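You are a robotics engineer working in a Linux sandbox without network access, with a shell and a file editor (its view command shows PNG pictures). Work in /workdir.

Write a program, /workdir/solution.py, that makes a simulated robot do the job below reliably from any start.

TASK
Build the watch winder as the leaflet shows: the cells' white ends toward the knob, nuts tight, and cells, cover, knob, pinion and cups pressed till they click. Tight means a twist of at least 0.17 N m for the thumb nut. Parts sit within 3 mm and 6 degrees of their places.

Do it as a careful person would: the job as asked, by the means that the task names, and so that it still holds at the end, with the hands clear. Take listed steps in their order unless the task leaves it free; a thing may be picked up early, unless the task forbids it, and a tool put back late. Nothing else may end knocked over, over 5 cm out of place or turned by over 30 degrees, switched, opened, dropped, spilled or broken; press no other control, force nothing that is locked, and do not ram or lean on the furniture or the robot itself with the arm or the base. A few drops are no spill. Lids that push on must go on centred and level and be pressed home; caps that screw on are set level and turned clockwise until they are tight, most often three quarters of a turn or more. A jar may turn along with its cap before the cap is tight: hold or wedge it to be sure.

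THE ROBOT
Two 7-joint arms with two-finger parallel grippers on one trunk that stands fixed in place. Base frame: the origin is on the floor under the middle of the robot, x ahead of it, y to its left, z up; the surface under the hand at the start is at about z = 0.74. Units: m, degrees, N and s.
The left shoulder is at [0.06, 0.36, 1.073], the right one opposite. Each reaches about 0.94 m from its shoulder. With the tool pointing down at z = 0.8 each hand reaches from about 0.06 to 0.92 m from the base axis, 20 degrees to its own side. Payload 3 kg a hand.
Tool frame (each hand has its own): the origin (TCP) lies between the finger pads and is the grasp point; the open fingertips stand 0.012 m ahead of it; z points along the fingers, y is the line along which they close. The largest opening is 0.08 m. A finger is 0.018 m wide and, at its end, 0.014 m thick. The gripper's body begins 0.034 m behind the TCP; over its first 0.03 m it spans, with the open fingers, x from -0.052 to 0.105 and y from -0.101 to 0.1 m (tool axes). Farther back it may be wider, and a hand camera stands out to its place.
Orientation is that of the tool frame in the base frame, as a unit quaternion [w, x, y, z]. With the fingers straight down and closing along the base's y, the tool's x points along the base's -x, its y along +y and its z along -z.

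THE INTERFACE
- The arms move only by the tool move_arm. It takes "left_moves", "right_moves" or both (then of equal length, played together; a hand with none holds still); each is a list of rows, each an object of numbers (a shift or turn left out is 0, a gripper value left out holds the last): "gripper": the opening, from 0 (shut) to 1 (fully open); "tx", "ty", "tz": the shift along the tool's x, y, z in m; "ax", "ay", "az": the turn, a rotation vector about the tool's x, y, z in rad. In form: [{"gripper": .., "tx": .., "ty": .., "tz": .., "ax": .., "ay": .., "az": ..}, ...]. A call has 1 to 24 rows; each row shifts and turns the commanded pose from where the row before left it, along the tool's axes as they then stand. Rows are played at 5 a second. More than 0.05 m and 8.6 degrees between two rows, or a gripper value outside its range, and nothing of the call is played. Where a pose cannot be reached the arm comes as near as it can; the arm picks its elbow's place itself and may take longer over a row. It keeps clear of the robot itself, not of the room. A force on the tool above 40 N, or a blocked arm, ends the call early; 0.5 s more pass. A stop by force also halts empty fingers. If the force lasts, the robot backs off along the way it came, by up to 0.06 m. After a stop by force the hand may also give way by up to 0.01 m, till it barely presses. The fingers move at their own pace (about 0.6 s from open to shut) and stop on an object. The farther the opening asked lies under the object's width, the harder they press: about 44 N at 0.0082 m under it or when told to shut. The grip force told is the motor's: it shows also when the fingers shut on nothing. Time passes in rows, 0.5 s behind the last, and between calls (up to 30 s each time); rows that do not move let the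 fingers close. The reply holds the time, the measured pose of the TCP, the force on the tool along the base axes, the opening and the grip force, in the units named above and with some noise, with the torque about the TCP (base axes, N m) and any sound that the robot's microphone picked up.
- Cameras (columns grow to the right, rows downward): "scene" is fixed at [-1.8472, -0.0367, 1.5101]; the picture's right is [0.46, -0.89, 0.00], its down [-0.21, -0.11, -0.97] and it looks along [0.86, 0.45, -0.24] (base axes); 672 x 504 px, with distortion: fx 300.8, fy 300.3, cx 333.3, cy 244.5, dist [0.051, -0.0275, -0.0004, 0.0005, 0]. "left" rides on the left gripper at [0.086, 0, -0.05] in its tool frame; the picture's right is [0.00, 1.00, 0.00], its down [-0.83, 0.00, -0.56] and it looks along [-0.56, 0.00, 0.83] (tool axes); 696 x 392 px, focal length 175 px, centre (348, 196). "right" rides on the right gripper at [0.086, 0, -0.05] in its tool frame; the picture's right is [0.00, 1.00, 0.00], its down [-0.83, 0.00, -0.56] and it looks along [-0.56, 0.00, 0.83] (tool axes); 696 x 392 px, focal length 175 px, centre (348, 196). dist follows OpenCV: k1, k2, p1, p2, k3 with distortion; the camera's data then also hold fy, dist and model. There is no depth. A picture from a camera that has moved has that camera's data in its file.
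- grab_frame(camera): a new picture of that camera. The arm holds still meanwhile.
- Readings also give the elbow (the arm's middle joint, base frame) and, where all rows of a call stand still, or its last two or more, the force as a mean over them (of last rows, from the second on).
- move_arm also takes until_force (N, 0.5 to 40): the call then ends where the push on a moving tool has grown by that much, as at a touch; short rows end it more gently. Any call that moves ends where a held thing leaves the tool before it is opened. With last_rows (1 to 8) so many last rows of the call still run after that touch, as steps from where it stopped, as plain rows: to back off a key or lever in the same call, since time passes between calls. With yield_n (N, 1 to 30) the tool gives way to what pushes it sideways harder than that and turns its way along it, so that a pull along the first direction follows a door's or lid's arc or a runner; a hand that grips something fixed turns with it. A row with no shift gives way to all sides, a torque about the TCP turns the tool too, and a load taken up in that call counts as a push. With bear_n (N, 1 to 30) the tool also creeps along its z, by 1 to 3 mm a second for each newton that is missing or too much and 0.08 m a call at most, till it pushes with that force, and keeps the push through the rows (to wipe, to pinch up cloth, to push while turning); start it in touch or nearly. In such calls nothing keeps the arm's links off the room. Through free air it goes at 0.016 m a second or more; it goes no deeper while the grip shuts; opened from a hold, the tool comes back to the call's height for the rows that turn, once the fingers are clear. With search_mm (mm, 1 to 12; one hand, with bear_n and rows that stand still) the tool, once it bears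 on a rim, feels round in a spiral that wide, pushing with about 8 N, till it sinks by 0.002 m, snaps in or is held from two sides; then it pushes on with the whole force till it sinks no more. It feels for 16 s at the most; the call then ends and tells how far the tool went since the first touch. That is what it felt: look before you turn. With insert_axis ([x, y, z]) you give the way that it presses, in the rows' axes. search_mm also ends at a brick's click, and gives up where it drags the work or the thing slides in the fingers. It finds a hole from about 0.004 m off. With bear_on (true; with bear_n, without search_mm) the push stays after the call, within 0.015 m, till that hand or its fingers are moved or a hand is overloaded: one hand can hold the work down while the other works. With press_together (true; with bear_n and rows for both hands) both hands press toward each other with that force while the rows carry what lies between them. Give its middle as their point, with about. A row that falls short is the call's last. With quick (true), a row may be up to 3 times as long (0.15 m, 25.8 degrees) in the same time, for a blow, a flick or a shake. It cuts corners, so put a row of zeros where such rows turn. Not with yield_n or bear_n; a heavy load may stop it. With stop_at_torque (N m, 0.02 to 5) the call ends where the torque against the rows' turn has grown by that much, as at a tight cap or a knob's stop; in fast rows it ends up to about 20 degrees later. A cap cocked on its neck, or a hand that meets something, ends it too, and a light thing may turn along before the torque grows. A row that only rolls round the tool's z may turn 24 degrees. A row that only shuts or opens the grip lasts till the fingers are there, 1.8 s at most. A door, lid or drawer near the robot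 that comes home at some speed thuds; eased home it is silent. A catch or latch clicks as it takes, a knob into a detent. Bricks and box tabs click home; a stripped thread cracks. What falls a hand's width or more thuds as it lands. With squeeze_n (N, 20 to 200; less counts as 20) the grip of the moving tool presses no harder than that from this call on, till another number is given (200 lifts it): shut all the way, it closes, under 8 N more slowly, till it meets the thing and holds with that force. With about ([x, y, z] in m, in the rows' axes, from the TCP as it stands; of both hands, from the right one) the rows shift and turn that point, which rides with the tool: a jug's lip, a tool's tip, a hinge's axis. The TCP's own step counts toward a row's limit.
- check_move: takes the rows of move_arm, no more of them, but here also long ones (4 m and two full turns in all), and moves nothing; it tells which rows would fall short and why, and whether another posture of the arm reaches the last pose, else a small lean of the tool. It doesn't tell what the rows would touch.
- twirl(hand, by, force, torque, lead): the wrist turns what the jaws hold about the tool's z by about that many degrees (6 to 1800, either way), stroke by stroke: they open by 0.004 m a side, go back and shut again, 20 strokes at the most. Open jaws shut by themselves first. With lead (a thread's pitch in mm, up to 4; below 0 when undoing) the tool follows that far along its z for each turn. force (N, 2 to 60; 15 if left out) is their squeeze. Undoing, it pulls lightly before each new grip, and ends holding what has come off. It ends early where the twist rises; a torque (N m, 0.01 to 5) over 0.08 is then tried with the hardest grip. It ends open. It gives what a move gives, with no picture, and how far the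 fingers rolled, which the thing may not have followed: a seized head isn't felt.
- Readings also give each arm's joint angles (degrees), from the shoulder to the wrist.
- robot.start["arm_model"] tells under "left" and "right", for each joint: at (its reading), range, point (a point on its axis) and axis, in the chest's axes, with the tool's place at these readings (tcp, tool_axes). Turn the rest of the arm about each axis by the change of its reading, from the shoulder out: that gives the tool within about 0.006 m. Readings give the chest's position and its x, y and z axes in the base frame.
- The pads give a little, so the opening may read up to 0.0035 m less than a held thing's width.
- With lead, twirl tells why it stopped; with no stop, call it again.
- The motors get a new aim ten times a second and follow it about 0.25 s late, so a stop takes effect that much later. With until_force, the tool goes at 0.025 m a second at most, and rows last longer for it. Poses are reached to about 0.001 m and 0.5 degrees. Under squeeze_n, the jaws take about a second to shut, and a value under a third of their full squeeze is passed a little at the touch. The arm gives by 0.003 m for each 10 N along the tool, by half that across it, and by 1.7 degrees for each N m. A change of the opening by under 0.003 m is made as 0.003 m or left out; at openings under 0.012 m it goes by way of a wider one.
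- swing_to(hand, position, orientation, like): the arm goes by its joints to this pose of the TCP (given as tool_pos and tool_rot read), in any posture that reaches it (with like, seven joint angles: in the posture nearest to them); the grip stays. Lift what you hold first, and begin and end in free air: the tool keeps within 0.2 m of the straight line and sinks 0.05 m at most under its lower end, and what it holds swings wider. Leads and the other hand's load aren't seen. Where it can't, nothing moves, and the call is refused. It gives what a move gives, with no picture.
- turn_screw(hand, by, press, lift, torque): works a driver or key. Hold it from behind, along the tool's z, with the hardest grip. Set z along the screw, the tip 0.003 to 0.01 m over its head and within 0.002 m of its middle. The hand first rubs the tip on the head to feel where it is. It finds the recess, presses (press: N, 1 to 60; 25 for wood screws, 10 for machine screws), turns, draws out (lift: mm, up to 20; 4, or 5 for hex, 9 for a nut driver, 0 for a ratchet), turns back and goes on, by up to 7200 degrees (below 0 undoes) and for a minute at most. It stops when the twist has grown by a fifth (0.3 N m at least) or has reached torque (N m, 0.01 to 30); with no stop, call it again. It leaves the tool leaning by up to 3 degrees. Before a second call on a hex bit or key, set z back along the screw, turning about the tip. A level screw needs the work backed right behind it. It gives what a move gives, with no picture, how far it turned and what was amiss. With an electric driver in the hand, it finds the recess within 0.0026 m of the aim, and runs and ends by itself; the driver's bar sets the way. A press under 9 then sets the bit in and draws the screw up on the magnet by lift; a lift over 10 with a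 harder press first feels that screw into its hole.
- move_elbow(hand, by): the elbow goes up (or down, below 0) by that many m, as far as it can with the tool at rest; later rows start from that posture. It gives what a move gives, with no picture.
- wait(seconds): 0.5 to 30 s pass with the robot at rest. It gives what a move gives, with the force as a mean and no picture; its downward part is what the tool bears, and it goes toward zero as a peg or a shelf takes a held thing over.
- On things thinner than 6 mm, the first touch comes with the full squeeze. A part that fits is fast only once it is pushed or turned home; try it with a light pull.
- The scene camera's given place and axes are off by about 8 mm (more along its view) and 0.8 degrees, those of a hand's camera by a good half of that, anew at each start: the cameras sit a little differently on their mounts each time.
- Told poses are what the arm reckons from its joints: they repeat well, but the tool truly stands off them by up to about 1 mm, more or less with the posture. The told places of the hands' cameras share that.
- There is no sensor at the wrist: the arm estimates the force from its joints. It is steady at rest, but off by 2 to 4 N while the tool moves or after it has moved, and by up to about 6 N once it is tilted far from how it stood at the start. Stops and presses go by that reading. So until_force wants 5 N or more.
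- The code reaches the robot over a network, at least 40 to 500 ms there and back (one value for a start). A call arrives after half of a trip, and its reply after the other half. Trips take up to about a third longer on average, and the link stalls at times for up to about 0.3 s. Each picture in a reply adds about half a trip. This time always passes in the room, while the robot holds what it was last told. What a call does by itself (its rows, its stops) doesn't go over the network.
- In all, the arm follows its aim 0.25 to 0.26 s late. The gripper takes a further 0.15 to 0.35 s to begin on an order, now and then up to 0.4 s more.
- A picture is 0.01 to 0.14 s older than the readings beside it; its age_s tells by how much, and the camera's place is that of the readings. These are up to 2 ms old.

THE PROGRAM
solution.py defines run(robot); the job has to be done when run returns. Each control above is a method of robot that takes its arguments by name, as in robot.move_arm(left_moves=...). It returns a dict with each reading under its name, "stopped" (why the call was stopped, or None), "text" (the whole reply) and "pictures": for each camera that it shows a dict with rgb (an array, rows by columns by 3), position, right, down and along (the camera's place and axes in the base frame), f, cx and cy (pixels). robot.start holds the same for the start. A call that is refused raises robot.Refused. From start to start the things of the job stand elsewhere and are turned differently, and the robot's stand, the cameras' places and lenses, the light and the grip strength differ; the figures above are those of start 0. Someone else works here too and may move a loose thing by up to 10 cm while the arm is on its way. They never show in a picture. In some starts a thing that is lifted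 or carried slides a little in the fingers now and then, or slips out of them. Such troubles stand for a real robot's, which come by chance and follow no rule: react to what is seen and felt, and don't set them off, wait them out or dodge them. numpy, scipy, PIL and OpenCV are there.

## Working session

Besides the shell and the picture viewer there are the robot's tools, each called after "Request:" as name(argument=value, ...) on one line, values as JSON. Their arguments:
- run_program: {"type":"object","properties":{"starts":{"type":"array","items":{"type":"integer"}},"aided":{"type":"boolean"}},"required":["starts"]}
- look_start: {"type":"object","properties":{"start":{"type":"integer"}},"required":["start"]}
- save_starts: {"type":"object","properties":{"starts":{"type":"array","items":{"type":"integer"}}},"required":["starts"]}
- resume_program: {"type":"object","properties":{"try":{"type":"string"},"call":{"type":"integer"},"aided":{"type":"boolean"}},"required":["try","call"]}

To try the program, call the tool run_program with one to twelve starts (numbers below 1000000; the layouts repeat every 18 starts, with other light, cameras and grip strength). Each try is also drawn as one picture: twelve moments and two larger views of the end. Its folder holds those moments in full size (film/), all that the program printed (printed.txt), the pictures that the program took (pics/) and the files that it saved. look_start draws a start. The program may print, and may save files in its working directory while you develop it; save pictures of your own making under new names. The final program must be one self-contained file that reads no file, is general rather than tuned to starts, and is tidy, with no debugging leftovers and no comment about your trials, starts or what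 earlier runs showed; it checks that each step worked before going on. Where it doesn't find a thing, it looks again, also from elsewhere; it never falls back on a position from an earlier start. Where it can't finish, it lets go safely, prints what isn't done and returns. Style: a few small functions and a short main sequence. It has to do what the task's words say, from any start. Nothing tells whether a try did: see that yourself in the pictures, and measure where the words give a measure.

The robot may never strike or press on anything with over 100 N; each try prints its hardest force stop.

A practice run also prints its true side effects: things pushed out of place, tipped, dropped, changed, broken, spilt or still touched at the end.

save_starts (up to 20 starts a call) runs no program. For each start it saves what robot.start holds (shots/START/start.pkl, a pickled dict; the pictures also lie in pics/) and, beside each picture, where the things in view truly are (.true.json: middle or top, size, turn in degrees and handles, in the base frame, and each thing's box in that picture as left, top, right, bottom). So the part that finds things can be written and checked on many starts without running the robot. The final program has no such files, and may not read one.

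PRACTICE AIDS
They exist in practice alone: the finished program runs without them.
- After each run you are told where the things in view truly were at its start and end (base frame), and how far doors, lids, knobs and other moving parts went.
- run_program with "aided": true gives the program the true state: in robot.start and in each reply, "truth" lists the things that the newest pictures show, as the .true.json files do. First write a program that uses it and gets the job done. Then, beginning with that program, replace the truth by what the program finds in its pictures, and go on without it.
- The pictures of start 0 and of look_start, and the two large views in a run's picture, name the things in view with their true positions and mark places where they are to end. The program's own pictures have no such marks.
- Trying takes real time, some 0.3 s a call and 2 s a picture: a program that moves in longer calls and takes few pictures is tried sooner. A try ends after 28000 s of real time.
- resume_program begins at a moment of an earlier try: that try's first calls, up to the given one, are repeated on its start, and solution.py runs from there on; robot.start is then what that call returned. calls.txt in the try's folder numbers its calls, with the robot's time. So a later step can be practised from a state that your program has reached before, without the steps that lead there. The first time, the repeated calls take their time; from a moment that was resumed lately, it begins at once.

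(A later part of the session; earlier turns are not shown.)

```bash
cd /workdir; cat src/a_geometry.py src/b_parts.py src/c_edges.py
```

```text
"""Builds the watch winder in the order of its leaflet, guided by the hand cameras, force and sound."""
import itertools
from copy import copy
from dataclasses import dataclass
from functools import lru_cache

import cv2
import numpy as np
from numpy.lib.stride_tricks import sliding_window_view
from scipy.ndimage import median_filter
from scipy.spatial import cKDTree
from scipy.spatial.transform import Rotation
from scipy.stats import siegelslopes

MM = 0.001
TABLE = 0.74
DOWN = np.diag([-1.0, 1.0, -1.0])
SQUARE = (1, -1), (1, 1), (-1, 1), (-1, -1)


class Trouble(Exception):
    """A step did not work."""


# ---------------------------------------------------------------- poses and solids

def pose(position=(0, 0, 0), yaw=0.0, turn=None):
    """A 4 x 4 pose from a position and a yaw in degrees, or a rotation matrix."""
    result = np.eye(4)
    result[:3, :3] = Rotation.from_euler("z", yaw, degrees=True).as_matrix() if turn is None else turn
    result[:3, 3] = position
    return result


def carry(frame, points):
    return np.asarray(points) @ frame[:3, :3].T + frame[:3, 3]


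def yaw_of(frame):
    return np.degrees(np.arctan2(frame[1, 0] - frame[0, 1], frame[0, 0] + frame[1, 1]))


def raised(frame, height):
    return pose((0, 0, height)) @ frame


def at_height(frame, height):
    return raised(frame, height - frame[2, 3])


def levelled(frame):
    return pose(frame[:3, 3], yaw_of(frame))


def apart(first, second):
    """The level distance between two poses."""
    return np.linalg.norm((first - second)[:2, 3])


def alike(first, second, turn=0.1):
    """Whether two poses are within a few mm and a turn (rad) of each other."""
    return apart(first, second) < 6 * MM and abs(first - second).max() < turn


def wrap(angle, period=360):
    return (angle + period / 2) % period - period / 2


def unit(vectors):
    return vectors / np.maximum(np.linalg.norm(vectors, axis=-1, keepdims=True), 1e-12)


class Solid:
    """A convex solid between two rings of corners (mm), with points along its edges.

    `edges` says which of them a camera can make out: l(ow ring), h(igh ring), s(ides).
    """

    def __init__(self, low, high, edges="lhs"):
        low, high = np.array(low, float) * MM, np.array(high, float) * MM
        self.corners = np.vstack([low, high])
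        along = np.roll(low, -1, 0) - low
        top = unit(np.cross(along[0], along[1]))
        sides = unit(np.cross(along, high - low))
        self.normals = np.vstack([sides, -top, top])
        self.offsets = (self.normals * np.vstack([low, low[0], high[0]])).sum(1)
        rows = []
        for i in range(len(low)):
            lines = {"l": (low[i - 1], low[i], -top, True), "h": (high[i - 1], high[i], top, True),
                     "s": (low[i], high[i], sides[i], len(low) < 8)}
            for start, end, face, sharp in (lines[key] for key in edges):
                count = int(np.clip(np.linalg.norm(end - start) / (2 * MM), 1, 60))
                rows += [[*(start + (end - start) * (k + 0.5) / count), *unit(end - start), *sides[i - 1], *face, sharp]
                         for k in range(count)]
        self.edges = np.array(rows).reshape(-1, 13)
        self.cloud, self.wires = np.vstack([self.corners.mean(0), self.wire_frame(10 * MM)]), self.wire_frame(1.5 * MM)

    def wire_frame(self, spacing):
        low, high = np.split(self.corners, 2)
        lines = zip([*low, *high, *low], [*np.roll(low, 1, 0), *np.roll(high, 1, 0), *high])
        return np.vstack([np.linspace(a, b, int(np.linalg.norm(b - a) / spacing) + 1, False) for a, b in lines])

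    def moved(self, frame, edges="lhs"):
        return Solid(*np.split(carry(frame, self.corners) / MM, 2), edges)

    def holds(self, points, margin):
        return (points @ self.normals.T < self.offsets + margin).all(-1)

    def hides(self, points, eye, margin):
        """Whether the lines from the points to the eye pass through the solid."""
        gap = self.offsets + margin - points @ self.normals.T
        rate = (eye - points) @ self.normals.T
        reach = gap / np.where(abs(rate) < 1e-12, 1e-12, rate)
        enter = np.where(rate < 0, reach, 0).max(1)
        leave = np.where(rate >= 0, reach, 1).min(1)
        return enter < leave


def box(length, width, z0, z1, x=0, y=0, edges="lhs"):
    ring = [(x + a * length / 2, y + b * width / 2) for a, b in SQUARE]
    return Solid([(*c, z0) for c in ring], [(*c, z1) for c in ring], edges)


def circle(diameter):
    angles = np.linspace(0, 2 * np.pi, 40 if diameter > 20 else 24, endpoint=False)
    return np.stack([np.cos(angles), np.sin(angles)], 1) * diameter / 2


def disc(diameter, z0, z1, x=0, y=0, edges="lhs"):
    ring = circle(diameter) + (x, y)
    return Solid([(*c, z0) for c in ring], [(*c, z1) for c in ring], edges)


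def mark(diameter, z, x=0, y=0):
    """The rim of a hole or dial in a top face."""
    return disc(diameter, z - 0.01, z, x, y, "h")


def bore(diameter):
    """The rim of a hole in the underside."""
    return disc(diameter, 0, 0.01, edges="l")


def rod(diameter, x0, x1):
    """A cylinder that lies along x."""
    ring = circle(diameter) + (0, diameter / 2)
    return Solid([(x0, *c) for c in ring], [(x1, *c) for c in ring])


# ---------------------------------------------------------------- the things of the job

@dataclass(eq=False)
class Kind:
    """A shape, its colours from above, the turn after which it repeats (0: round) and the TCP's height in a grasp."""

    name: str
    solids: list
    patches: list = ()
    period: int = 0
    grip: float = 0
    shiny: bool = False
    tilt: float = 0

    def __post_init__(self):
        self.upright, self.turn, self.postures = self, np.eye(4), [self]
        self.edges = np.vstack([solid.edges for solid in self.solids])
        self.corners = np.vstack([solid.corners for solid in self.solids])
        self.cloud = np.vstack([solid.cloud for solid in self.solids])
        self.wires = np.vstack([solid.wires for solid in self.solids])
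        self.size = np.linalg.norm(self.corners, axis=1).max()
        self.height = self.corners[:, 2].max()
        self.stress = np.float32([1, 1, 0.1 if self.shiny else 0.5])
        self.middle = (self.corners.min(0) + self.corners.max(0)) / 2
        self.long, self.tall = np.ptp(self.corners[:, :2]) > 0.1, self.height > 0.1
        self.round = bool(self.patches) and len(self.patches[0][1].corners) > 8 and self.tilt % 180 == 0

    def width(self, axis):
        """The width that fingers meet when they close along the axis."""
        met = [solid.corners for solid in self.solids if solid.corners[:, 2].max() > (self.grip - 12) * MM]
        return np.ptp(np.vstack(met) @ axis)


@dataclass(eq=False)
class Thing:
    kind: Kind
    pose: np.ndarray
    halo: float = -0.15 * MM  # how far beyond its faces it counts as hiding others

    @property
    def place(self):
        return self.pose[:3, 3]

    @property
    def perched(self):
        """Whether it lies on or against something else than it was laid out on."""
        return self.kind is not BRIDGE and (self.place[2] > TABLE + 2 * MM or self.pose[2, 2] < 0.998)

    def hides(self, points, eye):
        inverse = np.linalg.inv(self.pose)
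        points, eye = carry(inverse, points), carry(inverse, eye)
        hidden = np.zeros(len(points), bool)
        if (np.linalg.norm(np.cross(unit(eye - points), eye), axis=1) < self.kind.size).any():
            for solid in self.kind.solids:
                hidden |= solid.hides(points, eye, self.halo)
        return hidden

    def touches(self, other, margin):
        if np.linalg.norm(self.place - other.place) > self.kind.size + other.kind.size + margin:
            return False
        for outer, inner in ((self, other), (other, self)):
            points = carry(np.linalg.inv(outer.pose) @ inner.pose, inner.kind.cloud)
            points = points[np.linalg.norm(points, axis=1) < outer.kind.size + margin]
            if len(points) and any(solid.holds(points, margin).any() for solid in outer.kind.solids):
                return True
        return False


def cloud_of(things):
    return np.vstack([carry(thing.pose, thing.kind.cloud) for thing in things])


@lru_cache
def hand_shape(opening):
    """The gripper in the tool's frame, at an opening in whole mm."""
    solids = [HOUSING.solids[0]]
    for side in (1, -1):
        rings = [[(x * wide, side * opening / 2 + (side + y) * thick / 2, z) for x, y in SQUARE]
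                 for wide, thick, z in ((13, 30, -34), (10, 15, 13))]
        solids.append(Solid(*rings, edges=""))
    return Kind("hand", solids)


def add_toppled(kind, *tilts, roll=0, yaw=0, period=360, colour=None):
    """Adds the ways in which a kind lies after tipping about x, each with its origin under its widest part."""
    for tilt in tilts:
        turn = pose(turn=Rotation.from_euler("xzx", (roll, yaw, tilt), degrees=True).as_matrix())
        corners = carry(turn, kind.corners)
        waist = carry(turn, (0, 0, min(kind.solids[0].corners[-1, 2] - 2 * MM, 14.5 * MM)))
        turn[:3, 3] = -(corners[:, 0].min() + corners[:, 0].max()) / 2, -waist[1], -corners[:, 2].min()
        grip = max(15, (waist[2] + turn[2, 3]) / MM, np.ptp(corners[:, 2]) / MM - 29)
        lying = Kind(kind.name, [solid.moved(turn) for solid in kind.solids],
                     [(colour or paint, solid.moved(turn)) for paint, solid in kind.patches],
                     kind.period if tilt == 180 else period, grip, kind.shiny, tilt)
        lying.upright, lying.turn = kind, turn
        kind.postures.append(lying)


def in_posture(thing):
    """The same thing, described by that of its postures to which it lies nearest."""
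    kind = thing.kind.upright
    rolls = range(0, 360, 2 if kind is CELL else 180 if kind in (BRIDGE, SPACER) else 360)
    yaws = range(0, 360, 2 if kind.round else kind.period)
    twins = Rotation.from_euler("xz", list(itertools.product(rolls, yaws)), degrees=True).as_matrix()
    frame = thing.pose @ thing.kind.turn
    levelness = frame[2, :3] @ twins @ np.transpose([posture.turn[2, :3] for posture in kind.postures])
    levelness -= 1e-3 * abs(frame[2, :3] @ twins[:, :, :1])
    twin, posture = np.unravel_index(levelness.round(5).argmax(), levelness.shape)
    twin, posture = twins[twin], kind.postures[posture]
    return Thing(posture, frame @ pose(kind.middle - twin @ kind.middle, turn=twin) @ np.linalg.inv(posture.turn))


def settled(kind, place):
    """How a thing that is let go on the table in this pose comes to rest."""
    thing = in_posture(Thing(kind, place))
    return Thing(thing.kind, at_height(levelled(thing.pose), TABLE))


def mirrored(make):
    return [make(side) for side in (1, -1)]


# Colours beside the table's, as logarithms: red over green, green over blue, lightness.
DARK, BLACK, STEEL, CREAM = (0.15, 0.1, -0.9), (0.1, 0.1, -1.2), (0.14, 0.11, 0.15), (0.17, 0.18, 0.3)
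GOLD, BROWN, WOOD, WINE = (0.35, 0.82, -0.15), (0.48, 0.34, -0.53), (0.4, 0.48, -0.1), (0.68, 0.04, -0.86)
RED, GREEN, BLUE, CUSHION = (0.95, 0.27, -0.3), (-0.38, 0.4, -0.36), (0.0, -0.15, -0.25), (0.21, 0.27, 0.15)

CAMERA_PROFILE = (-53, -100), (-53, -46), (-43, -33), (72, -33), (104, -55), (107, -100)
HOUSING = Kind("gripper and camera", [box(70, 210, -100, -33, edges=""),
                                      Solid(*[[(x, y, z) for x, z in CAMERA_PROFILE] for y in (-27, 27)], edges="")])
BASE = Kind("base", [box(223.9, 110, 3.7, 21.7),
                     *mirrored(lambda s: disc(6, 22, 70, 98 * s, 20, "")),
                     *mirrored(lambda s: disc(14, 22, 36, 52 * s, 20, "")),
                     *mirrored(lambda s: disc(6, 36, 58, 52 * s, 20, "")),
                     *mirrored(lambda s: disc(6, 22, 45, 17.5 * s, 20, "")),
                     *mirrored(lambda s: box(4, 21, 22, 36, 57 * s, -38, "")),
                     box(6, 21, 22, 36, 0, -38, ""), box(110, 21, 22, 24, 0, -38, ""), disc(6, 22, 32, 86, -38, "")],
            [(DARK, box(224, 110, 0, 22)), ((0.1, 0.1, -0.2), box(116, 21, 0, 22, 0, -38))], 360, 24)
SHOULDERS = mirrored(lambda s: mark(14, 36, 52 * s, 20))
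FITTINGS = Kind("fittings of the base", [box(21, 25, 21.6, 21.7, 0, 20, "h"), box(118, 21, 22, 24, 0, -38, "h"),
                                         *SHOULDERS, *mirrored(lambda s: box(4, 21, 22, 36, 57 * s, -38, "h"))])
BASE_IN_DETAIL = Kind("base", [*BASE.solids, *SHOULDERS, *mirrored(lambda s: mark(5, 70, 98 * s, 20)),
                               *mirrored(lambda s: mark(6, 58, 52 * s, 20))])
COVERED_BASE = Kind("base", [*BASE_IN_DETAIL.solids, box(124.8, 28.3, 22, 43, 0, -38),
                             disc(24, 22, 36, 86, -38, "lh"), disc(21.5, 36, 38, 86, -38, "h")])
CELL = Kind("cell", [rod(13.7, -24.5, 12.5), rod(13.7, 12.5, 24.3)],
            [(GREEN, box(49, 14, 0, 8)), (CREAM, box(12, 14, 0, 14, 18.5))], 360, 13)
COVER = Kind("cover", [box(124.8, 28.3, 0, 20.3), box(119, 22.5, 0, 0.01, edges="l")],
             [(BROWN, box(125, 28, 0, 20))], 180, 20)
KNOB = Kind("knob", [disc(24, 0, 14, edges="lh"), disc(21.5, 14, 16, edges="h"), bore(7)],
            [(STEEL, disc(23, 0, 16))], 0, 18, shiny=True)
MOTOR = Kind("motor", [box(20, 24, 0, 21.5, edges=""), box(20, 24, 21.5, 25, edges="h"), disc(3, 25, 38, edges="")],
             [(STEEL, box(20, 24, 0, 25)), (RED, box(20, 24, 21.5, 25))], 180, 30)
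PINION = Kind("pinion", [disc(16.4, 0, 8), disc(12, 8, 14, edges="hs"), mark(3, 14), bore(3)],
              [(RED, disc(16, 0, 10))], 0, 13.5)
SMALL_GEAR = Kind("small gear", [disc(20, 0, 5), disc(12, 5, 13, edges="hs"), mark(4, 13), bore(4)],
                  [(CREAM, disc(18, 0, 9)), ((0.15, 0.15, -0.2), mark(4, 13))], 0, 19)
LARGE_GEAR = Kind("large gear", [disc(48.6, 0, 5), disc(15.3, 5, 23, edges="s"), disc(9.6, 23, 32, edges="hs")],
                  [(GOLD, disc(48, 0, 5))], 0, 22)
SPACER = Kind("spacer", [disc(16, 0, 29), mark(7.7, 29), bore(7.7)],
              [(STEEL, disc(16, 0, 29)), (BLACK, mark(7.7, 29))], 0, 27)
BRIDGE = Kind("bridge", [box(215.8, 31.7, 0, 6), box(60.4, 18.4, 5.99, 6, edges="h"),
                         *mirrored(lambda s: mark(7.4, 6, 98 * s)), *mirrored(lambda s: mark(17.7, 6, 52 * s))],
              [(GOLD, box(216, 32, 0, 20)), (BROWN, box(60, 18, 0, 6))], 180, 13)
NUT = Kind("thumb nut", [disc(23.8, 4, 13), disc(12, 0, 4, edges="l"), mark(6.2, 13), bore(6.2)],
           [(GOLD, disc(24, 0, 13)), (DARK, mark(6, 13))], 0, 14)
CUP = Kind("cup", [disc(57.8, 2, 27), mark(53, 27)], [(WINE, disc(58, 0, 20))], 0, 24)
WATCH = [disc(51.7, 0, 23, edges="ls"), disc(46, 23, 25, edges="h"), disc(38, 26, 37, edges="h"), mark(34.4, 37)]
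GOLD_WATCH = Kind("gold watch", WATCH, [((0.2, 0.35, 0.05), disc(50, 0, 33)), (CREAM, disc(33, 0, 33))], 360, 30)
SILVER_WATCH = Kind("silver watch", WATCH, [((0.17, 0.18, 0), disc(50, 0, 35)), (BLUE, disc(33, 0, 35))], 360, 30)
CELL_REST = Kind("cell rest", [box(132, 28, 0, 7.8),
                               *[box(6, 4, 7.8, 13, x, y, "") for x in (-56, -18, 18, 56) for y in (-9.7, 9.7)]],
                 [(WOOD, box(132, 28, 0, 8))], 180)
BRIDGE_REST = Kind("bridge rest", [box(162, 50, 0, 5), *mirrored(lambda s: box(14, 58, 0, 14, 72 * s))],
                   [(WOOD, box(162, 52, 0, 6))], 180)
LEAFLET = Kind("leaflet", [Solid([(193, -226, 0), (193, 226, 0), (-3, 226, 0), (-3, -226, 0)],
                                 [(97, -226, 265), (97, 226, 265), (93, 226, 265), (93, -226, 265)])])
WATCHES = GOLD_WATCH, SILVER_WATCH
for part, tilts in ((KNOB, (90, 180)), (MOTOR, (90,)), (PINION, (103, 180, 90)), (SMALL_GEAR, (112, 180)),
                    (LARGE_GEAR, (123,)), (NUT, (90, 180)), (CUP, (90, 180))):
    add_toppled(part, *tilts)
for part in WATCHES:
    add_toppled(part, 90, 116, 180, colour=CUSHION)
add_toppled(SPACER, 90, period=180)
add_toppled(MOTOR, 90, yaw=90)
add_toppled(COVER, 90, 180, yaw=90)
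add_toppled(COVER, 180, roll=90, yaw=90)
add_toppled(COVER, 180, roll=-90, yaw=90)
PARTS = [BRIDGE, COVER, CUP, LARGE_GEAR, GOLD_WATCH, SILVER_WATCH, CELL, MOTOR, NUT, PINION, SPACER, SMALL_GEAR, KNOB]


@dataclass(eq=False)
class Seat:
    """A part's place on the base (mm) and, as heights over it, where its guide begins and where it first bears."""

    kind: Kind
    place: tuple
    guide: float
    stop: float = 0
    click: float = 0  # where a fingertip presses it till it clicks

    def on(self, base):
        return base @ pose(np.array(self.place) * MM)


SEATS = [*mirrored(lambda s: Seat(CELL, (29 * s, -38, 25), 10, 5.5, 14)),
         Seat(KNOB, (86, -38, 22), 10, 1.3, 16), Seat(COVER, (0, -38, 22), 15, 1.3, 21),
         Seat(MOTOR, (0, 20, 8), 14), Seat(PINION, (0, 20, 35), 11, 1.3, 14),
         *mirrored(lambda s: Seat(SMALL_GEAR, (17.5 * s, 20, 36), 9.5)),
         *mirrored(lambda s: Seat(LARGE_GEAR, (52 * s, 20, 36), 22.5)),
         *mirrored(lambda s: Seat(SPACER, (98 * s, 20, 22), 47.5)),
         Seat(BRIDGE, (0, 20, 51), 19),
         *mirrored(lambda s: Seat(NUT, (98 * s, 20, 57), 13, 6)),
         *mirrored(lambda s: Seat(CUP, (52 * s, 20, 59), 9, 1.3, 12)),
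         Seat(GOLD_WATCH, (-52, 20, 71), 15), Seat(SILVER_WATCH, (52, 20, 71), 15)]


# ---------------------------------------------------------------- measuring by edges

class View:
    """A picture of a hand camera, with the hand as it stood."""

    def __init__(self, picture, arm):
        axes = np.stack([picture[key] for key in ("right", "down", "along")], 1)
        self.told = pose(picture["position"], turn=Rotation.from_matrix(axes).as_matrix())
        focus = picture["f"]
        self.lens = np.array([[focus, 0, picture["cx"] - 0.5], [0, focus, picture["cy"] - 0.5], [0, 0, 1]])
        self.image = picture["rgb"]
        self.arm, self.tool = arm, arm.tool
        self.hand = Thing(hand_shape(round(arm.opening / MM)), arm.tool)

    @property
    def camera(self):
        return self.told @ self.arm.mount

    def project(self, points):
        local = carry(np.linalg.inv(self.camera), points) @ self.lens.T
        return local[..., :2] / np.maximum(local[..., 2:], 1e-6)

    def frames(self, pixels, margin=4):
        return ((pixels > margin) & (pixels < np.array(self.image.shape[1::-1]) - 1 - margin)).all(-1)


def sample(image, pixels):
    pixels = np.clip(pixels, -9, 9999).astype(np.float32)
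    return np.float32(cv2.remap(image, pixels[..., 0], pixels[..., 1], cv2.INTER_LINEAR, None, cv2.BORDER_REPLICATE))


def outline(thing, view, blockers):
    """The edge points of a thing that the view shows, their pixels and the edges' normals there."""
    eye = view.camera[:3, 3]
    edges = thing.kind.edges
    sight = carry(np.linalg.inv(thing.pose), eye) - edges[:, :3]
    first, second = (sight * edges[:, 6:9]).sum(1) > 0, (sight * edges[:, 9:12]).sum(1) > 0
    edges = edges[(first ^ second) | (first & second & (edges[:, 12] > 0))]
    points, along = carry(thing.pose, edges[:, :3]), edges[:, 3:6] @ thing.pose[:3, :3].T
    seen = view.frames(view.project(points))
    for other in {thing, view.hand, *blockers}:
        seen[seen] = ~other.hides(points[seen], eye)
    pixels = view.project(points[seen])
    normals = unit(view.project(points[seen] + along[seen] * 1e-4) - pixels) @ np.array([[0, -1], [1, 0]])
    return points[seen], pixels, normals


def edge_offsets(view, pixels, normals, reach):
    """How far along each normal the picture's nearest strong edge lies, and how clear it is."""
    steps = np.arange(-reach - 1, reach + 1.01, 0.25)
    lines = pixels[:, None] + normals[:, None] * steps[:, None]
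    profile = sum(sample(view.image, lines + side * normals[:, None, ::-1] * (1, -1)) for side in (-0.8, 0, 0.8)) / 3
    slope = cv2.GaussianBlur(np.linalg.norm(profile[:, 6:] - profile[:, :-6], axis=2), (7, 1), 1.5)
    before, here, after, steps = slope[:, :-2], slope[:, 1:-1], slope[:, 2:], steps[4:-4]
    peaks = here * (here >= before) * (here > after)
    best = np.arange(len(pixels)), (peaks * np.exp(-0.5 * (steps / reach) ** 2)).argmax(1)
    shift = (before - after)[best] / np.minimum(2 * (before - 2 * here + after)[best], -1e-6)
    return steps[best[1]] + 0.25 * np.clip(shift, -1, 1), np.clip((peaks[best] - 5) / 20, 0, 1)


def twist(step):
    return pose(step[:3], turn=Rotation.from_rotvec(step[3:]).as_matrix())


def edge_equations(thing, view, blockers, reach):
    """Per edge point: its offset, its clarity and how a twist of the thing or the camera moves it."""
    points, pixels, normals = outline(thing, view, blockers)
    if len(points) == 0:
        return np.zeros((0, 14))
    local = carry(np.linalg.inv(view.camera), points)
    lean = (normals * local[:, :2]).sum(1) / local[:, 2]
    by_camera = np.column_stack([normals, -lean]) * view.lens[0, 0] / local[:, 2:]
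    by_thing = by_camera @ view.camera[:3, :3].T @ thing.pose[:3, :3]
    own = carry(np.linalg.inv(thing.pose), points)
    return np.column_stack([*edge_offsets(view, pixels, normals, reach), by_thing, np.cross(own, by_thing),
                            -by_camera, -np.cross(local, by_camera)])


def refine(things, views, play, blockers=(), reaches=(3, 2, 1.5), mount_play=(0, 0, 0, 0, 0, 0)):
    """Fits the things' poses, and on request the camera's mount, to the edges in the views.

    The plays are the expected errors in mm and degrees. Returns the share of edges that agree.
    """
    scale = (np.array([*[play] * len(things), mount_play]) * np.repeat([MM, np.pi / 180], 3)).ravel()
    moved, agreement = np.zeros(len(scale)), 0.0
    for reach in reaches:
        blocks = [np.vstack([edge_equations(thing, view, blockers, reach) for view in views]) for thing in things]
        offsets, clarity = np.vstack(blocks)[:, :2].T
        if len(offsets) < 10:
            return 0.0
        rows = np.vstack([np.hstack([np.kron(np.eye(len(things))[i], block[:, 2:8]), block[:, 8:]])
                          for i, block in enumerate(blocks)]) * scale
        step = np.zeros(len(scale))
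        for width in reach * np.array([0.6, 0.4, 0.3, 0.25, 0.25, 0.25]):
            weights = clarity / (1 + ((rows @ step - offsets) / width) ** 2)
            stiffness = rows.T @ (rows * weights[:, None]) + np.eye(len(scale))
            step = np.linalg.solve(stiffness, rows.T @ (weights * offsets) - moved)
        moved += step
        *shifts, mount_shift = (step * scale).reshape(-1, 6)
        for thing, shift in zip(things, shifts):
            thing.pose = thing.pose @ twist(shift)
        views[0].arm.mount = views[0].arm.mount @ twist(mount_shift)
        agreement = np.mean(clarity * (abs(rows @ step - offsets) < 0.8))
    return agreement


def evidence(thing, views, blockers):
    """How many more of a thing's edge points the views bear out than chance would."""
    offsets, clarity = np.vstack([edge_equations(thing, view, blockers, 1.5) for view in views])[:, :2].T
    return (clarity * (abs(offsets) < 0.8) - 0.33).sum()


def best_fit(thing, views, blockers, reaches, play, shifts):
    """Fits a thing from its pose and, lest that catch a wrong edge, from shifted ones (mm); returns the agreement."""
    start, best, result = thing.pose, -1e6, 0.0
    for shift in [(0, 0, 0), *shifts]:
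        trial = Thing(thing.kind, start @ pose(np.array(shift) * MM))
        agreement = refine([trial], views, play, blockers, reaches)
        rating = evidence(trial, views, blockers)
        if rating > best + 0.2 * abs(best) + 8:
            thing.pose, best, result = trial.pose, rating, agreement
        if result > 0.85:
            break
    return result


def measure(thing, views, blockers=(), reaches=(4, 2, 1.5)):
    """Fits the place of a thing whose height and slope are known."""
    play = 3, 3, 0, 0, 0, 0 if thing.kind.round or thing.kind.tall else 4
    shifts = (7, 0, 0), (-7, 0, 0), (0, 6, 0), (0, -6, 0), (14, 0, 0), (-14, 0, 0)
    return best_fit(thing, views, blockers, reaches, play, shifts)
```

```bash
cd /workdir; cat src/c_search.py src/c_tumble.py src/d_arm.py
```

```text
# ---------------------------------------------------------------- finding by colour

class Chart:
    """Views laid over each other as if seen from straight above, in colours relative to the table's."""

    def __init__(self, views, table=None, screens=(), low=(0.24, -0.72), high=(1.02, 0.64)):
        self.low, self.high = np.array(low), np.array(high)
        self.layers = {view: weighted_colours(view, table, screens) for view in views}

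    def colours(self, height, grid):
        plane = np.array([[grid, 0, self.low[0]], [0, grid, self.low[1]], [0, 0, TABLE + height], [0, 0, 1]])
        size, flags = np.int32((self.high - self.low) / grid), cv2.INTER_LINEAR | cv2.WARP_INVERSE_MAP
        total = sum(cv2.warpPerspective(layer, view.lens @ np.linalg.inv(view.camera)[:3] @ plane, size, flags=flags)
                    for view, layer in self.layers.items())
        return total[..., :3] / (total[..., 3:] + 1e-12), total[..., 3] > 0

    def table(self, grid=3 * MM):
        """The outline of the table top, and the leaflet: it stands where the bare top ends nearest."""
        colours, seen = self.colours(0, grid)
        plain = seen & (np.linalg.norm(colours[..., :2], axis=2) < 0.14)
        bare = cv2.morphologyEx(np.uint8(plain), cv2.MORPH_OPEN, np.ones((5, 5)))
        rim = max(cv2.findContours(bare, cv2.RETR_EXTERNAL, cv2.CHAIN_APPROX_NONE)[0], key=cv2.contourArea)[:, 0]
        bulky = cv2.morphologyEx(1 - bare, cv2.MORPH_OPEN, np.ones((55, 55)))
        bulky[:, :int((0.55 - self.low[0]) / grid)] = 0
        across = np.arange(rim[:, 1].min() + 20, rim[:, 1].max() - 20)
        ends = np.column_stack([(bare * (bulky.cumsum(1) == 0)).cumsum(1).argmax(1)[across], across]) * grid + self.low
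        rows = int(0.42 / grid)
        foot = ends[np.convolve(ends[:, 0], np.ones(rows), "valid").argmin():][:rows]
        slope, offset = siegelslopes(foot[:, 0], foot[:, 1])
        middle = foot[:, 1].mean()
        leaflet = Thing(LEAFLET, pose((offset + slope * middle, middle, TABLE), -np.degrees(np.arctan(slope))))
        corners = cv2.boxPoints(cv2.minAreaRect(rim)) * grid + self.low
        return Solid(*[np.insert(corners, 2, z, 1) / MM for z in (0, 2)], edges=""), leaflet

    def matches(self, kind, claimed, count):
        """The best places for a kind outside the claimed things, with bare table round it, as scores and things."""
        grid = 1.5 * MM if kind.round else np.clip(kind.size / 20, 3 * MM, 5 * MM)
        height = kind.middle[2] if kind.tilt else kind.patches[0][1].corners[-1, 2]
        colours = self.colours(height, grid)[0] * kind.stress
        planes, energy = cv2.split(colours), (colours ** 2).sum(2)
        best, turn = np.zeros((2, *energy.shape), np.float32)
        for yaw in np.arange(0, 1 if kind.round else kind.period, np.degrees(2 * grid / kind.size)):
            paint, mask = template(kind, yaw, grid)
            paint = paint * kind.stress
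            overlap = sum(cv2.filter2D(plane, -1, paint[..., c]) for c, plane in enumerate(planes))
            score = 2 * overlap / ((paint ** 2).sum() + cv2.filter2D(energy, -1, mask))
            turn[score > best], best = yaw, np.maximum(best, score)
        for _ in range(count):
            for thing in claimed:
                hull = cv2.convexHull(np.int32((carry(thing.pose, thing.kind.corners)[:, :2] - self.low) / grid))
                rim = int(np.ptp(kind.corners[:, :2], 0).min() * 0.8 / grid)
                cv2.polylines(cv2.fillConvexPoly(best, hull, 0), [hull], True, 0, rim)
            row, column = np.unravel_index(best.argmax(), best.shape)
            place = *(self.low + grid * np.array([column, row])), TABLE + max(0, height - kind.height)
            claimed = [Thing(kind, pose(place, turn[row, column]))]
            yield best[row, column], claimed[0]

    def nearest(self, thing):
        """The views of one camera that show a thing best."""
        views = sorted(self.layers, key=lambda view: np.linalg.norm(view.camera[:3, 3] - thing.place)
                       - view.frames(view.project(thing.place), 20))
        return [view for view in views[:4 if len(views) < 5 else 2] if view.arm is views[0].arm]

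    def find(self, kind, claimed, count, least=0.25):
        """Up to so many things of a kind that match by their colours and by their edges."""
        rated = [(score * measure(thing, self.nearest(thing), reaches=(5, 3, 2, 1.5)), thing)
                 for score, thing in list(self.matches(kind, claimed, count + 4))]
        return [thing for rating, thing in sorted(rated, key=lambda pair: -pair[0])[:count] if rating > least]

    def guesses(self, kind, claimed):
        """Fits of a kind in each of its postures at the likeliest places on the table, as ratings and things."""
        rock = 2 * kind.long
        for spot in [spot for posture in kind.postures for _, spot in self.matches(posture, claimed, 3)]:
            places = [at_height(spot.pose, height) for height in {TABLE, spot.place[2]}]
            for trial in [trial for place in places for trial in turns_of(spot.kind, place)]:
                views = self.nearest(trial)
                if trial.kind.long:
                    measure(trial, views, claimed, (16, 12, 8, 5, 3))
                play = 4, 4, rock, rock, rock, 0 if trial.kind.round else 10
                refine([trial], views, play, claimed, (8, 5, 3, 2, 1.5))
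                if trial.place[2] > TABLE - 3 * MM and not any(trial.touches(other, -3 * MM) for other in claimed):
                    yield evidence(trial, views, claimed), trial


def turns_of(kind, place):
    """A thing that lies on its side in all its turns about its middle; any other just as it is placed."""
    middle = pose(kind.middle * (1, 1, 0))
    return [Thing(kind, place @ middle @ pose(yaw=yaw) @ np.linalg.inv(middle))
            for yaw in range(0, kind.period if kind.tilt % 180 else 1, 20)]


def weighted_colours(view, table, screens):
    """A view's colours times their weights, and the weights: highest straight under the camera."""
    eye = view.camera[:3, 3]
    pixels = np.indices(view.image.shape[:2])[::-1].transpose(1, 2, 0)
    rays = unit(np.insert(pixels, 2, 1, 2) @ (view.camera[:3, :3] @ np.linalg.inv(view.lens)).T)
    weight = np.float32(np.clip(-rays[..., 2], 0, 1) ** 10 / (eye[2] - TABLE) ** 2)
    if table:
        weight *= table.holds(eye + rays * (TABLE - eye[2]) / np.minimum(rays[..., 2:], -0.01), -12 * MM)
    for thing in (view.hand, *screens):
        for solid in thing.kind.solids:
            points = carry(thing.pose, solid.cloud)
            points = points[(points - eye) @ view.camera[:3, 2] > 0.01]
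            if len(points):
                hull = cv2.convexHull(np.int32(view.project(points).round()))
                cv2.polylines(cv2.fillConvexPoly(weight, hull, 0), [hull], True, 0, 4)
    spots = view.project(list(itertools.product(np.arange(0.5, 0.85, 0.01), np.arange(-0.55, 0.5, 0.01), [TABLE])))
    spots = spots[np.argsort(-sample(weight, spots[None])[0] * view.frames(spots))[:1200]]
    colours = np.log(np.float32(view.image) + 8)
    colours -= np.median(sample(colours, spots[None])[0], 0)
    colours = colours @ np.float32([[1, 0, 1 / 3], [-1, 1, 1 / 3], [0, -1, 1 / 3]])
    return np.dstack([colours * weight[..., None], weight])


def template(kind, yaw, grid):
    """A kind's colours from above, and a mask of it with a rim."""
    half = int(kind.size / grid) + 5
    paint = np.zeros((8 * half + 4, 8 * half + 4, 4), np.float32)
    for colour, solid in kind.patches:
        corners = carry(pose(yaw=yaw), solid.corners)[:, :2] / grid * 4 + 4 * half + 1.5
        cv2.fillConvexPoly(paint, cv2.convexHull(np.int32(corners * 16)), (*colour, 1), shift=4)
    paint = cv2.resize(paint, None, fx=0.25, fy=0.25, interpolation=cv2.INTER_AREA)
    return paint[..., :3], np.float32(cv2.distanceTransform(np.uint8(paint[..., 3] < 0.5), cv2.DIST_L2, 3) <= 4)


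def turn_to_front(base, views):
    """Turns the base end for end if its fittings are seen that way round."""
    nearest = sorted(views, key=lambda view: np.linalg.norm(view.camera[:3, 3] - base.place))[:3]
    base.pose = max((base.pose, base.pose @ pose(yaw=180)),
                    key=lambda place: measure(Thing(FITTINGS, place), nearest, reaches=(1.5,)))


@lru_cache
def dial_patterns():
    """A dial's hands, name and hour marks at 2 px to the mm, one column for each degree of turn."""
    strokes = [((0, 0), (10.9, 7.1), 1), ((0, 0), (-7, 4.3), 1.2), ((-3.5, 5.7), (3.5, 5.7), 0.6),
               *[(12.7 * spoke, 16 * spoke, 0.6) for spoke in circle(2)[::2]]]
    inside, columns = np.hypot(*np.indices((65, 65)) - 32) < 31, []
    for yaw in range(360):
        paint = np.zeros((260, 260), np.float32)
        for *ends, strength in strokes:
            cv2.line(paint, *np.int32((ends @ pose(yaw=yaw)[:2, :2].T * 8 + 129.5) * 16), strength, 5, shift=4)
        paint = cv2.GaussianBlur(cv2.resize(paint, (65, 65), interpolation=cv2.INTER_AREA), (0, 0), 1.2)
        paint -= cv2.GaussianBlur(paint, (0, 0), 4)
        columns.append(((paint - paint[inside].mean()) * inside).ravel())
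    return np.transpose(columns)


def turn_to_crown(watch, views, lead=0.14):
    """Turns a watch's x toward its crown, if one turn fits the dial's lines with that lead; tells whether one does."""
    across, scores = (np.indices((71, 71))[::-1].transpose(1, 2, 0) - 35) / 2, 0
    for view in views:
        grey = sample(view.image, view.project(carry(watch.pose, np.insert(across, 2, 37, 2) * MM))).sum(2)
        lines = (grey - median_filter(grey, 13)) * (1 if watch.kind is SILVER_WATCH else -1)
        lines = np.tanh(lines / (2 * lines[np.linalg.norm(across, axis=2) < 15.5].std() + 4))
        scores += (sliding_window_view(lines, (65, 65)).reshape(49, -1) @ dial_patterns()).max(0)
    yaw = scores.argmax()
    clear = scores[yaw] - scores[abs(wrap(np.arange(360) - yaw)) > 15].max() > lead * max(scores[yaw], 7)
    watch.pose = watch.pose @ pose(yaw=yaw * clear)
    return clear


# ---------------------------------------------------------------- finding a part in any pose

def cues(view, layer, known, blur):
    """Per pixel: the colour, and the edges that known things do not explain, as vectors at twice their angle."""
    slopes = cv2.Sobel(view.image, cv2.CV_32F, 1, 0) + 1j * cv2.Sobel(view.image, cv2.CV_32F, 0, 1)
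    edges, free = (slopes ** 2).sum(2), np.uint8(layer[..., 3] > 0)
    for column, row in np.vstack([outline(thing, view, known)[1] for thing in known]).round().astype(int):
        cv2.circle(free, (column, row), 2, 0, -1)
    edges *= free / (abs(edges) + 80 ** 2) * blur
    colours = layer[..., :3] / (layer[..., 3:] + 1e-30)
    return cv2.GaussianBlur(np.dstack([colours, edges.real, edges.imag]), (0, 0), blur)


def likeness(kind, turns, middles, pictures):
    """How well a kind's colours and outline agree with the pictures of cues, for many poses at once."""
    edges, inner = kind.edges, (kind.cloud[::len(kind.cloud) // 30 + 1] - kind.middle) * 0.75
    paint = np.tile(kind.patches[0][0], (len(inner), 1))
    for colour, solid in kind.patches:
        paint[solid.holds(inner + kind.middle, 0)] = colour
    paint, total = paint * kind.stress, 0
    for view, picture in pictures.items():
        def read(pixels):
            columns, rows = np.moveaxis(np.int32(np.clip(pixels + 0.5, 0, np.array(picture.shape[1::-1]) - 1)), -1, 0)
            return picture[rows, columns] * view.frames(pixels)[..., None]
        colours = read(view.project(inner @ turns.transpose(0, 2, 1) + middles[:, None]))[..., :3] * kind.stress
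        match = 2 * (colours * paint).sum(2) / (colours ** 2 + paint ** 2).sum(2)
        eyes = np.einsum("nji,nj->ni", turns, view.camera[:3, 3] - middles) + kind.middle
        first, second = (eyes @ normals.T > (edges[:, :3] * normals).sum(1)
                         for normals in (edges[:, 6:9], edges[:, 9:12]))
        shown = np.flatnonzero((first ^ second) | (first & (edges[:, 12] > 0)))
        trial, point = np.divmod(shown[::len(shown) // (40 * len(turns)) + 1], len(edges))
        ends = (edges[point, :3] + step * edges[point, 3:6] - kind.middle for step in (0, 1e-4))
        start, end = (view.project(np.einsum("nij,nj->ni", turns[trial], points) + middles[trial]) for points in ends)
        along = (unit(end - start) @ (1, -1j)) ** 2
        borne_out = -np.bincount(trial, (read(start)[:, 3:] @ (1, 1j) * along).real, len(turns))
        total += 0.5 * (np.maximum(match, 0) ** 4).mean(1) + borne_out / 40
    return total


def resting_heights(points, places, known, grid=2 * MM):
    """How high each set of points has to be lifted to lie on the table or on the known things."""
    relief = np.full((800, 800), TABLE, np.float32)
    solids = [carry(thing.pose, solid.corners) for thing in known for solid in thing.kind.solids]
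    for corners in sorted(solids, key=lambda corners: corners[:, 2].max()):
        cv2.fillConvexPoly(relief, cv2.convexHull(np.int32(corners[:, :2] / grid + (0, 400))), corners[:, 2].max())
    columns, rows = np.moveaxis(np.int32((points[..., :2] + places[:, None]) / grid + (0, 400)) % 800, -1, 0)
    return (relief[rows, columns] - points[..., 2]).max(1)


def tumble(chart, kind, known, count=30000):
    """The likeliest poses in which a kind could lie within a chart: strewn at random, then improved by small steps."""
    chance, half = np.random.default_rng(), count // 2
    postures = [posture.turn[:3, :3] @ kind.turn[:3, :3].T for posture in kind.upright.postures]
    postures = Rotation.from_matrix(chance.choice(postures, count))
    slopes = Rotation.from_rotvec(chance.normal(0, np.repeat((0.1, 0.6), half)[:, None], (count, 3)))
    turns = (Rotation.from_rotvec(chance.uniform(0, (0, 0, 2 * np.pi), (count, 3))) * slopes * postures).as_matrix()
    places = chance.uniform(chart.low, chart.high, (count, 2))
    points = (kind.cloud[::len(kind.cloud) // 100 + 1] - kind.middle) @ turns.transpose(0, 2, 1)
    middles = np.column_stack([places, resting_heights(points, places, known) - chance.exponential(2 * MM, count)])
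    radii = np.hypot(*np.ptp(kind.corners, 0)[[[1, 0, 0], [2, 2, 1]]]) / 2
    for keep, blur, step in ((400, 4, 3 * MM), (100, 2.5, 1.5 * MM), (30, 1.5, 0.7 * MM)):
        pictures = {view: cues(view, layer, known, blur) for view, layer in chart.layers.items()}
        scores = likeness(kind, turns, middles, pictures)
        turns, middles, scores = (values[np.argsort(-scores)[:keep]] for values in (turns, middles, scores))
        for _ in range(60):
            spins = Rotation.from_rotvec(chance.normal(0, step / radii, (keep, 3)))
            tried = turns @ spins.as_matrix(), middles + chance.normal(0, step, (keep, 3))
            rated = likeness(kind, *tried, pictures)
            better = rated > scores
            turns[better], middles[better], scores[better] = tried[0][better], tried[1][better], rated[better]
    return [in_posture(Thing(kind, pose(middle - turn @ kind.middle, turn=turn)))
            for turn, middle in zip(turns, middles)]


def rests_among(thing, known):
    """Whether a thing lies on the table or on others, and in none of them."""
    low = carry(thing.pose, thing.kind.corners)[:, 2].min() - TABLE
    return ((low < 3 * MM or any(thing.touches(other, 3 * MM) for other in known))
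            and low > -3 * MM and not any(thing.touches(other, -3 * MM) for other in known))


def evidence_in_clutter(thing, views, known):
    """The evidence for a thing, with a little play in each view, less what the best of many chance fits would get."""
    total = 0
    for view in views:
        trial = copy(thing)
        refine([trial], [view], (0.3, 0.3, 0.3, 0, 0, 0), known, (2.5, 1.5))
        total += evidence(trial, [view], known)
    return total - 4 * np.sqrt(sum(len(outline(thing, view, known)[0]) for view in views))


# ---------------------------------------------------------------- the arms

HAND_LENGTH, WRIST_OFFSET, WRIST_RADIUS = 0.2104, 0.088, 0.05


def hand_pose(position, yaw, lean=(0, 0, 0)):
    """The tool pointing down at a yaw, then leaned by a rotation vector in degrees."""
    return pose(position, turn=Rotation.from_rotvec(lean, degrees=True).as_matrix() @ pose(yaw=yaw)[:3, :3] @ DOWN)


def lean_of(tool):
    axis = np.cross([0, 0, -1], tool[:3, 2])
    return unit(axis) * np.degrees(np.arctan2(np.linalg.norm(axis), -tool[2, 2]))


class Arm:
    """An arm with its gripper, its camera and the grasp in which it holds something."""

    def __init__(self, robot, name, side):
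        self.robot, self.name, self.side = robot, name, side
        self.shoulder = np.array([0.06, 0.36 * side, 1.073])
        self.parking = hand_pose((0.35, 0.55 * side, 1.05), 0)
        self.mount, self.grasp, self.handled, self.clicked, self.stuck = np.eye(4), None, None, False, False
        self.read(robot.start)

    def read(self, reply):
        w, x, y, z = reply[f"{self.name}_tool_rot"]
        self.tool = pose(reply[f"{self.name}_tool_pos"], turn=Rotation.from_quat([x, y, z, w]).as_matrix())
        self.opening, self.text = reply[f"{self.name}_grip_width"], reply.get("text", "")
        self.askew = abs(reply[f"{self.name}_joint angles"][2]) > 60 or abs(reply[f"{self.name}_joint angles"][4]) > 120
        self.clicked |= "snap" in self.text

    def call(self, control, **arguments):
        """Runs one of the robot's controls; tells whether nothing stopped the arm."""
        try:
            reply = control(**arguments)
        except self.robot.Refused as refusal:
            raise Trouble(f"the robot refused: {refusal}") from refusal
        self.read(reply)
        if self.grasp and ("left the tool" in self.text or self.opening < 3 * MM):
            self.handled, width, self.grasp = self.grasp.load, self.grasp.width, None
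            self.grip(width + 7 * MM)
            raise Trouble(f"the {self.handled.kind.name} slipped out of the fingers")
        return not reply["stopped"]

    def easy_yaw(self, point):
        """The tool's yaw over a point with the last joint in the middle of its range."""
        return np.degrees(np.arctan2(point[1] - self.shoulder[1], point[0] - self.shoulder[0])) - 45 * self.side

    def wrist_turn(self, tool):
        return wrap(yaw_of(tool[:3, :3] @ DOWN) - self.easy_yaw(tool[:3, 3]))

    def wrist(self, tool):
        """Points along the axis on which the wrist bends, as it stands with the elbow up."""
        flange = tool[:3, 3] - HAND_LENGTH * tool[:3, 2]
        axis = unit(np.cross(tool[:3, 2], self.shoulder - flange))
        return flange + WRIST_OFFSET * np.cross(axis, tool[:3, 2]) + np.linspace(-axis, axis, 9) * 0.075

    def strain(self, tool):
        """How near a pose is to the limits (1) of the wrist's turn and bend, the lean, stretch and way across."""
        flange = tool[:3, 3] - HAND_LENGTH * tool[:3, 2] - self.shoulder
        across, along = np.linalg.norm(np.cross(flange, tool[:3, 2])) - WRIST_OFFSET, flange @ tool[:3, 2]
        stretch = np.hypot(across, along)
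        forearm = np.arccos(min((stretch ** 2 + 0.0476) / (0.7856 * stretch), 1))
        bend = np.degrees(np.arctan2(across, along) - forearm) - 12
        turn = abs(self.wrist_turn(tool)) + 0.5 * np.linalg.norm(lean_of(tool))
        inward = unit((self.shoulder - tool[:3, 3])[:2]) @ tool[:2, 2]
        return np.maximum([turn / 152, (30 - bend) / 56, inward / 0.38, abs(stretch - 0.468) / 0.24,
                           -self.side * tool[1, 3] / 0.26], 0)

    def path(self, stops, step=0.04):
        """The poses after the first stop on straight ways between the stops, turning the way that the wrist allows."""
        ends = np.array([[*stop[:3, 3], self.wrist_turn(stop) + self.easy_yaw(stop[:3, 3]), *lean_of(stop)]
                         for stop in stops])
        states = []
        for start, change in zip(ends, np.diff(ends, axis=0)):
            count = int(max(np.linalg.norm(change[:3]) / step, (abs(change[3]) + np.linalg.norm(change[4:])) / 8)) + 1
            states.extend(np.linspace(start, start + change, count + 1)[1:])
        return [hand_pose(state[:3], state[3], state[4:]) for state in states]

    def play(self, rows, **options):
        return self.call(self.robot.move_arm, **{f"{self.name}_moves": rows}, **options)

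    def follow(self, stops, step=0.04, opening=None, **options):
        poses, rows = [self.tool, *self.path([self.tool, *stops], step)], []
        for before, after in zip(poses, poses[1:]):
            shift = np.linalg.inv(before) @ after
            values = [*shift[:3, 3], *Rotation.from_matrix(shift[:3, :3]).as_rotvec()]
            rows.append(dict(zip(("tx", "ty", "tz", "ax", "ay", "az"), map(float, values))))
        if opening is not None:
            rows[0]["gripper"] = opening / 0.08
        return all(self.play(rows[first:first + 24], **options) for first in range(0, len(rows), 24))

    def move(self, target, step=0.04, **options):
        return self.follow([target], step, **options)

    def is_at(self, target, slack):
        return abs(self.tool - target)[:3, 3].max() < slack and abs(self.tool - target).max() < 0.05

    def go(self, target, step=0.04):
        """A move through free air, which has to arrive."""
        if not (self.is_at(target, 3 * MM) or self.move(target, step) and self.is_at(target, 8 * MM)):
            self.stuck = True
            raise Trouble(f"the {self.name} arm did not get where it was sent")

    def straighten(self):
        """Brings elbow and wrist back to their usual posture, at a place where the tool hardly has to swing for it."""
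        ready, self.stuck = hand_pose(self.shoulder + (0.545, 0, 0), 0), False
        self.move(at_height(self.tool, max(self.tool[2, 3], TABLE + 0.2)))
        self.move(raised(ready, -0.04))
        self.call(self.robot.move_elbow, hand=self.name, by=0.3)
        self.call(self.robot.swing_to, hand=self.name, position=ready[:3, 3].tolist(), orientation=[0, 0, 1, 0],
                  like=[0, 0, 0, 118, 0, 62, 0])

    def settle(self, target):
        """Corrects what the joints leave over at the target."""
        for _ in range(5):
            error = abs(self.tool - target)
            if (error[:3, 3] < (0.25 * MM, 0.25 * MM, 0.7 * MM)).all() and error.max() < 0.003 or not self.move(target):
                break

    def sink(self, *stops):
        """Goes down slowly where something unseen might be met; a touch ends it."""
        self.follow(stops, step=5 * MM, until_force=8)
        if self.tool[2, 3] > stops[-1][2, 3] + 2.5 * MM:
            raise Trouble(f"the {self.name} hand met something on its way down")

    def press(self, goal, force=6):
        """Goes down toward the goal till something bears with the force; returns the height that is left."""
        self.move(raised(goal, -(1 + force * 0.6) * MM), step=2 * MM, until_force=force)
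        return self.tool[2, 3] - goal[2, 3]

    def wiggle(self, goal, search=3):
        """Feels round for the way into a hole; returns the height that is left."""
        self.play([{}] * 6, bear_n=8, search_mm=search)
        return self.tool[2, 3] - goal[2, 3]

    def grip(self, opening, squeeze=200):
        self.play([{"gripper": opening / 0.08}], squeeze_n=squeeze)

    def lift(self, height=0.03):
        target = raised(self.tool, height)
        if not self.move(target, step=10 * MM):
            self.go(target, step=4 * MM)

    def let_go(self):
        self.grasp = None
        self.grip(min(self.opening + 7 * MM, 0.08))
        self.lift()

    def look(self):
        return View(self.robot.grab_frame(camera=self.name)["pictures"][self.name], self)
```

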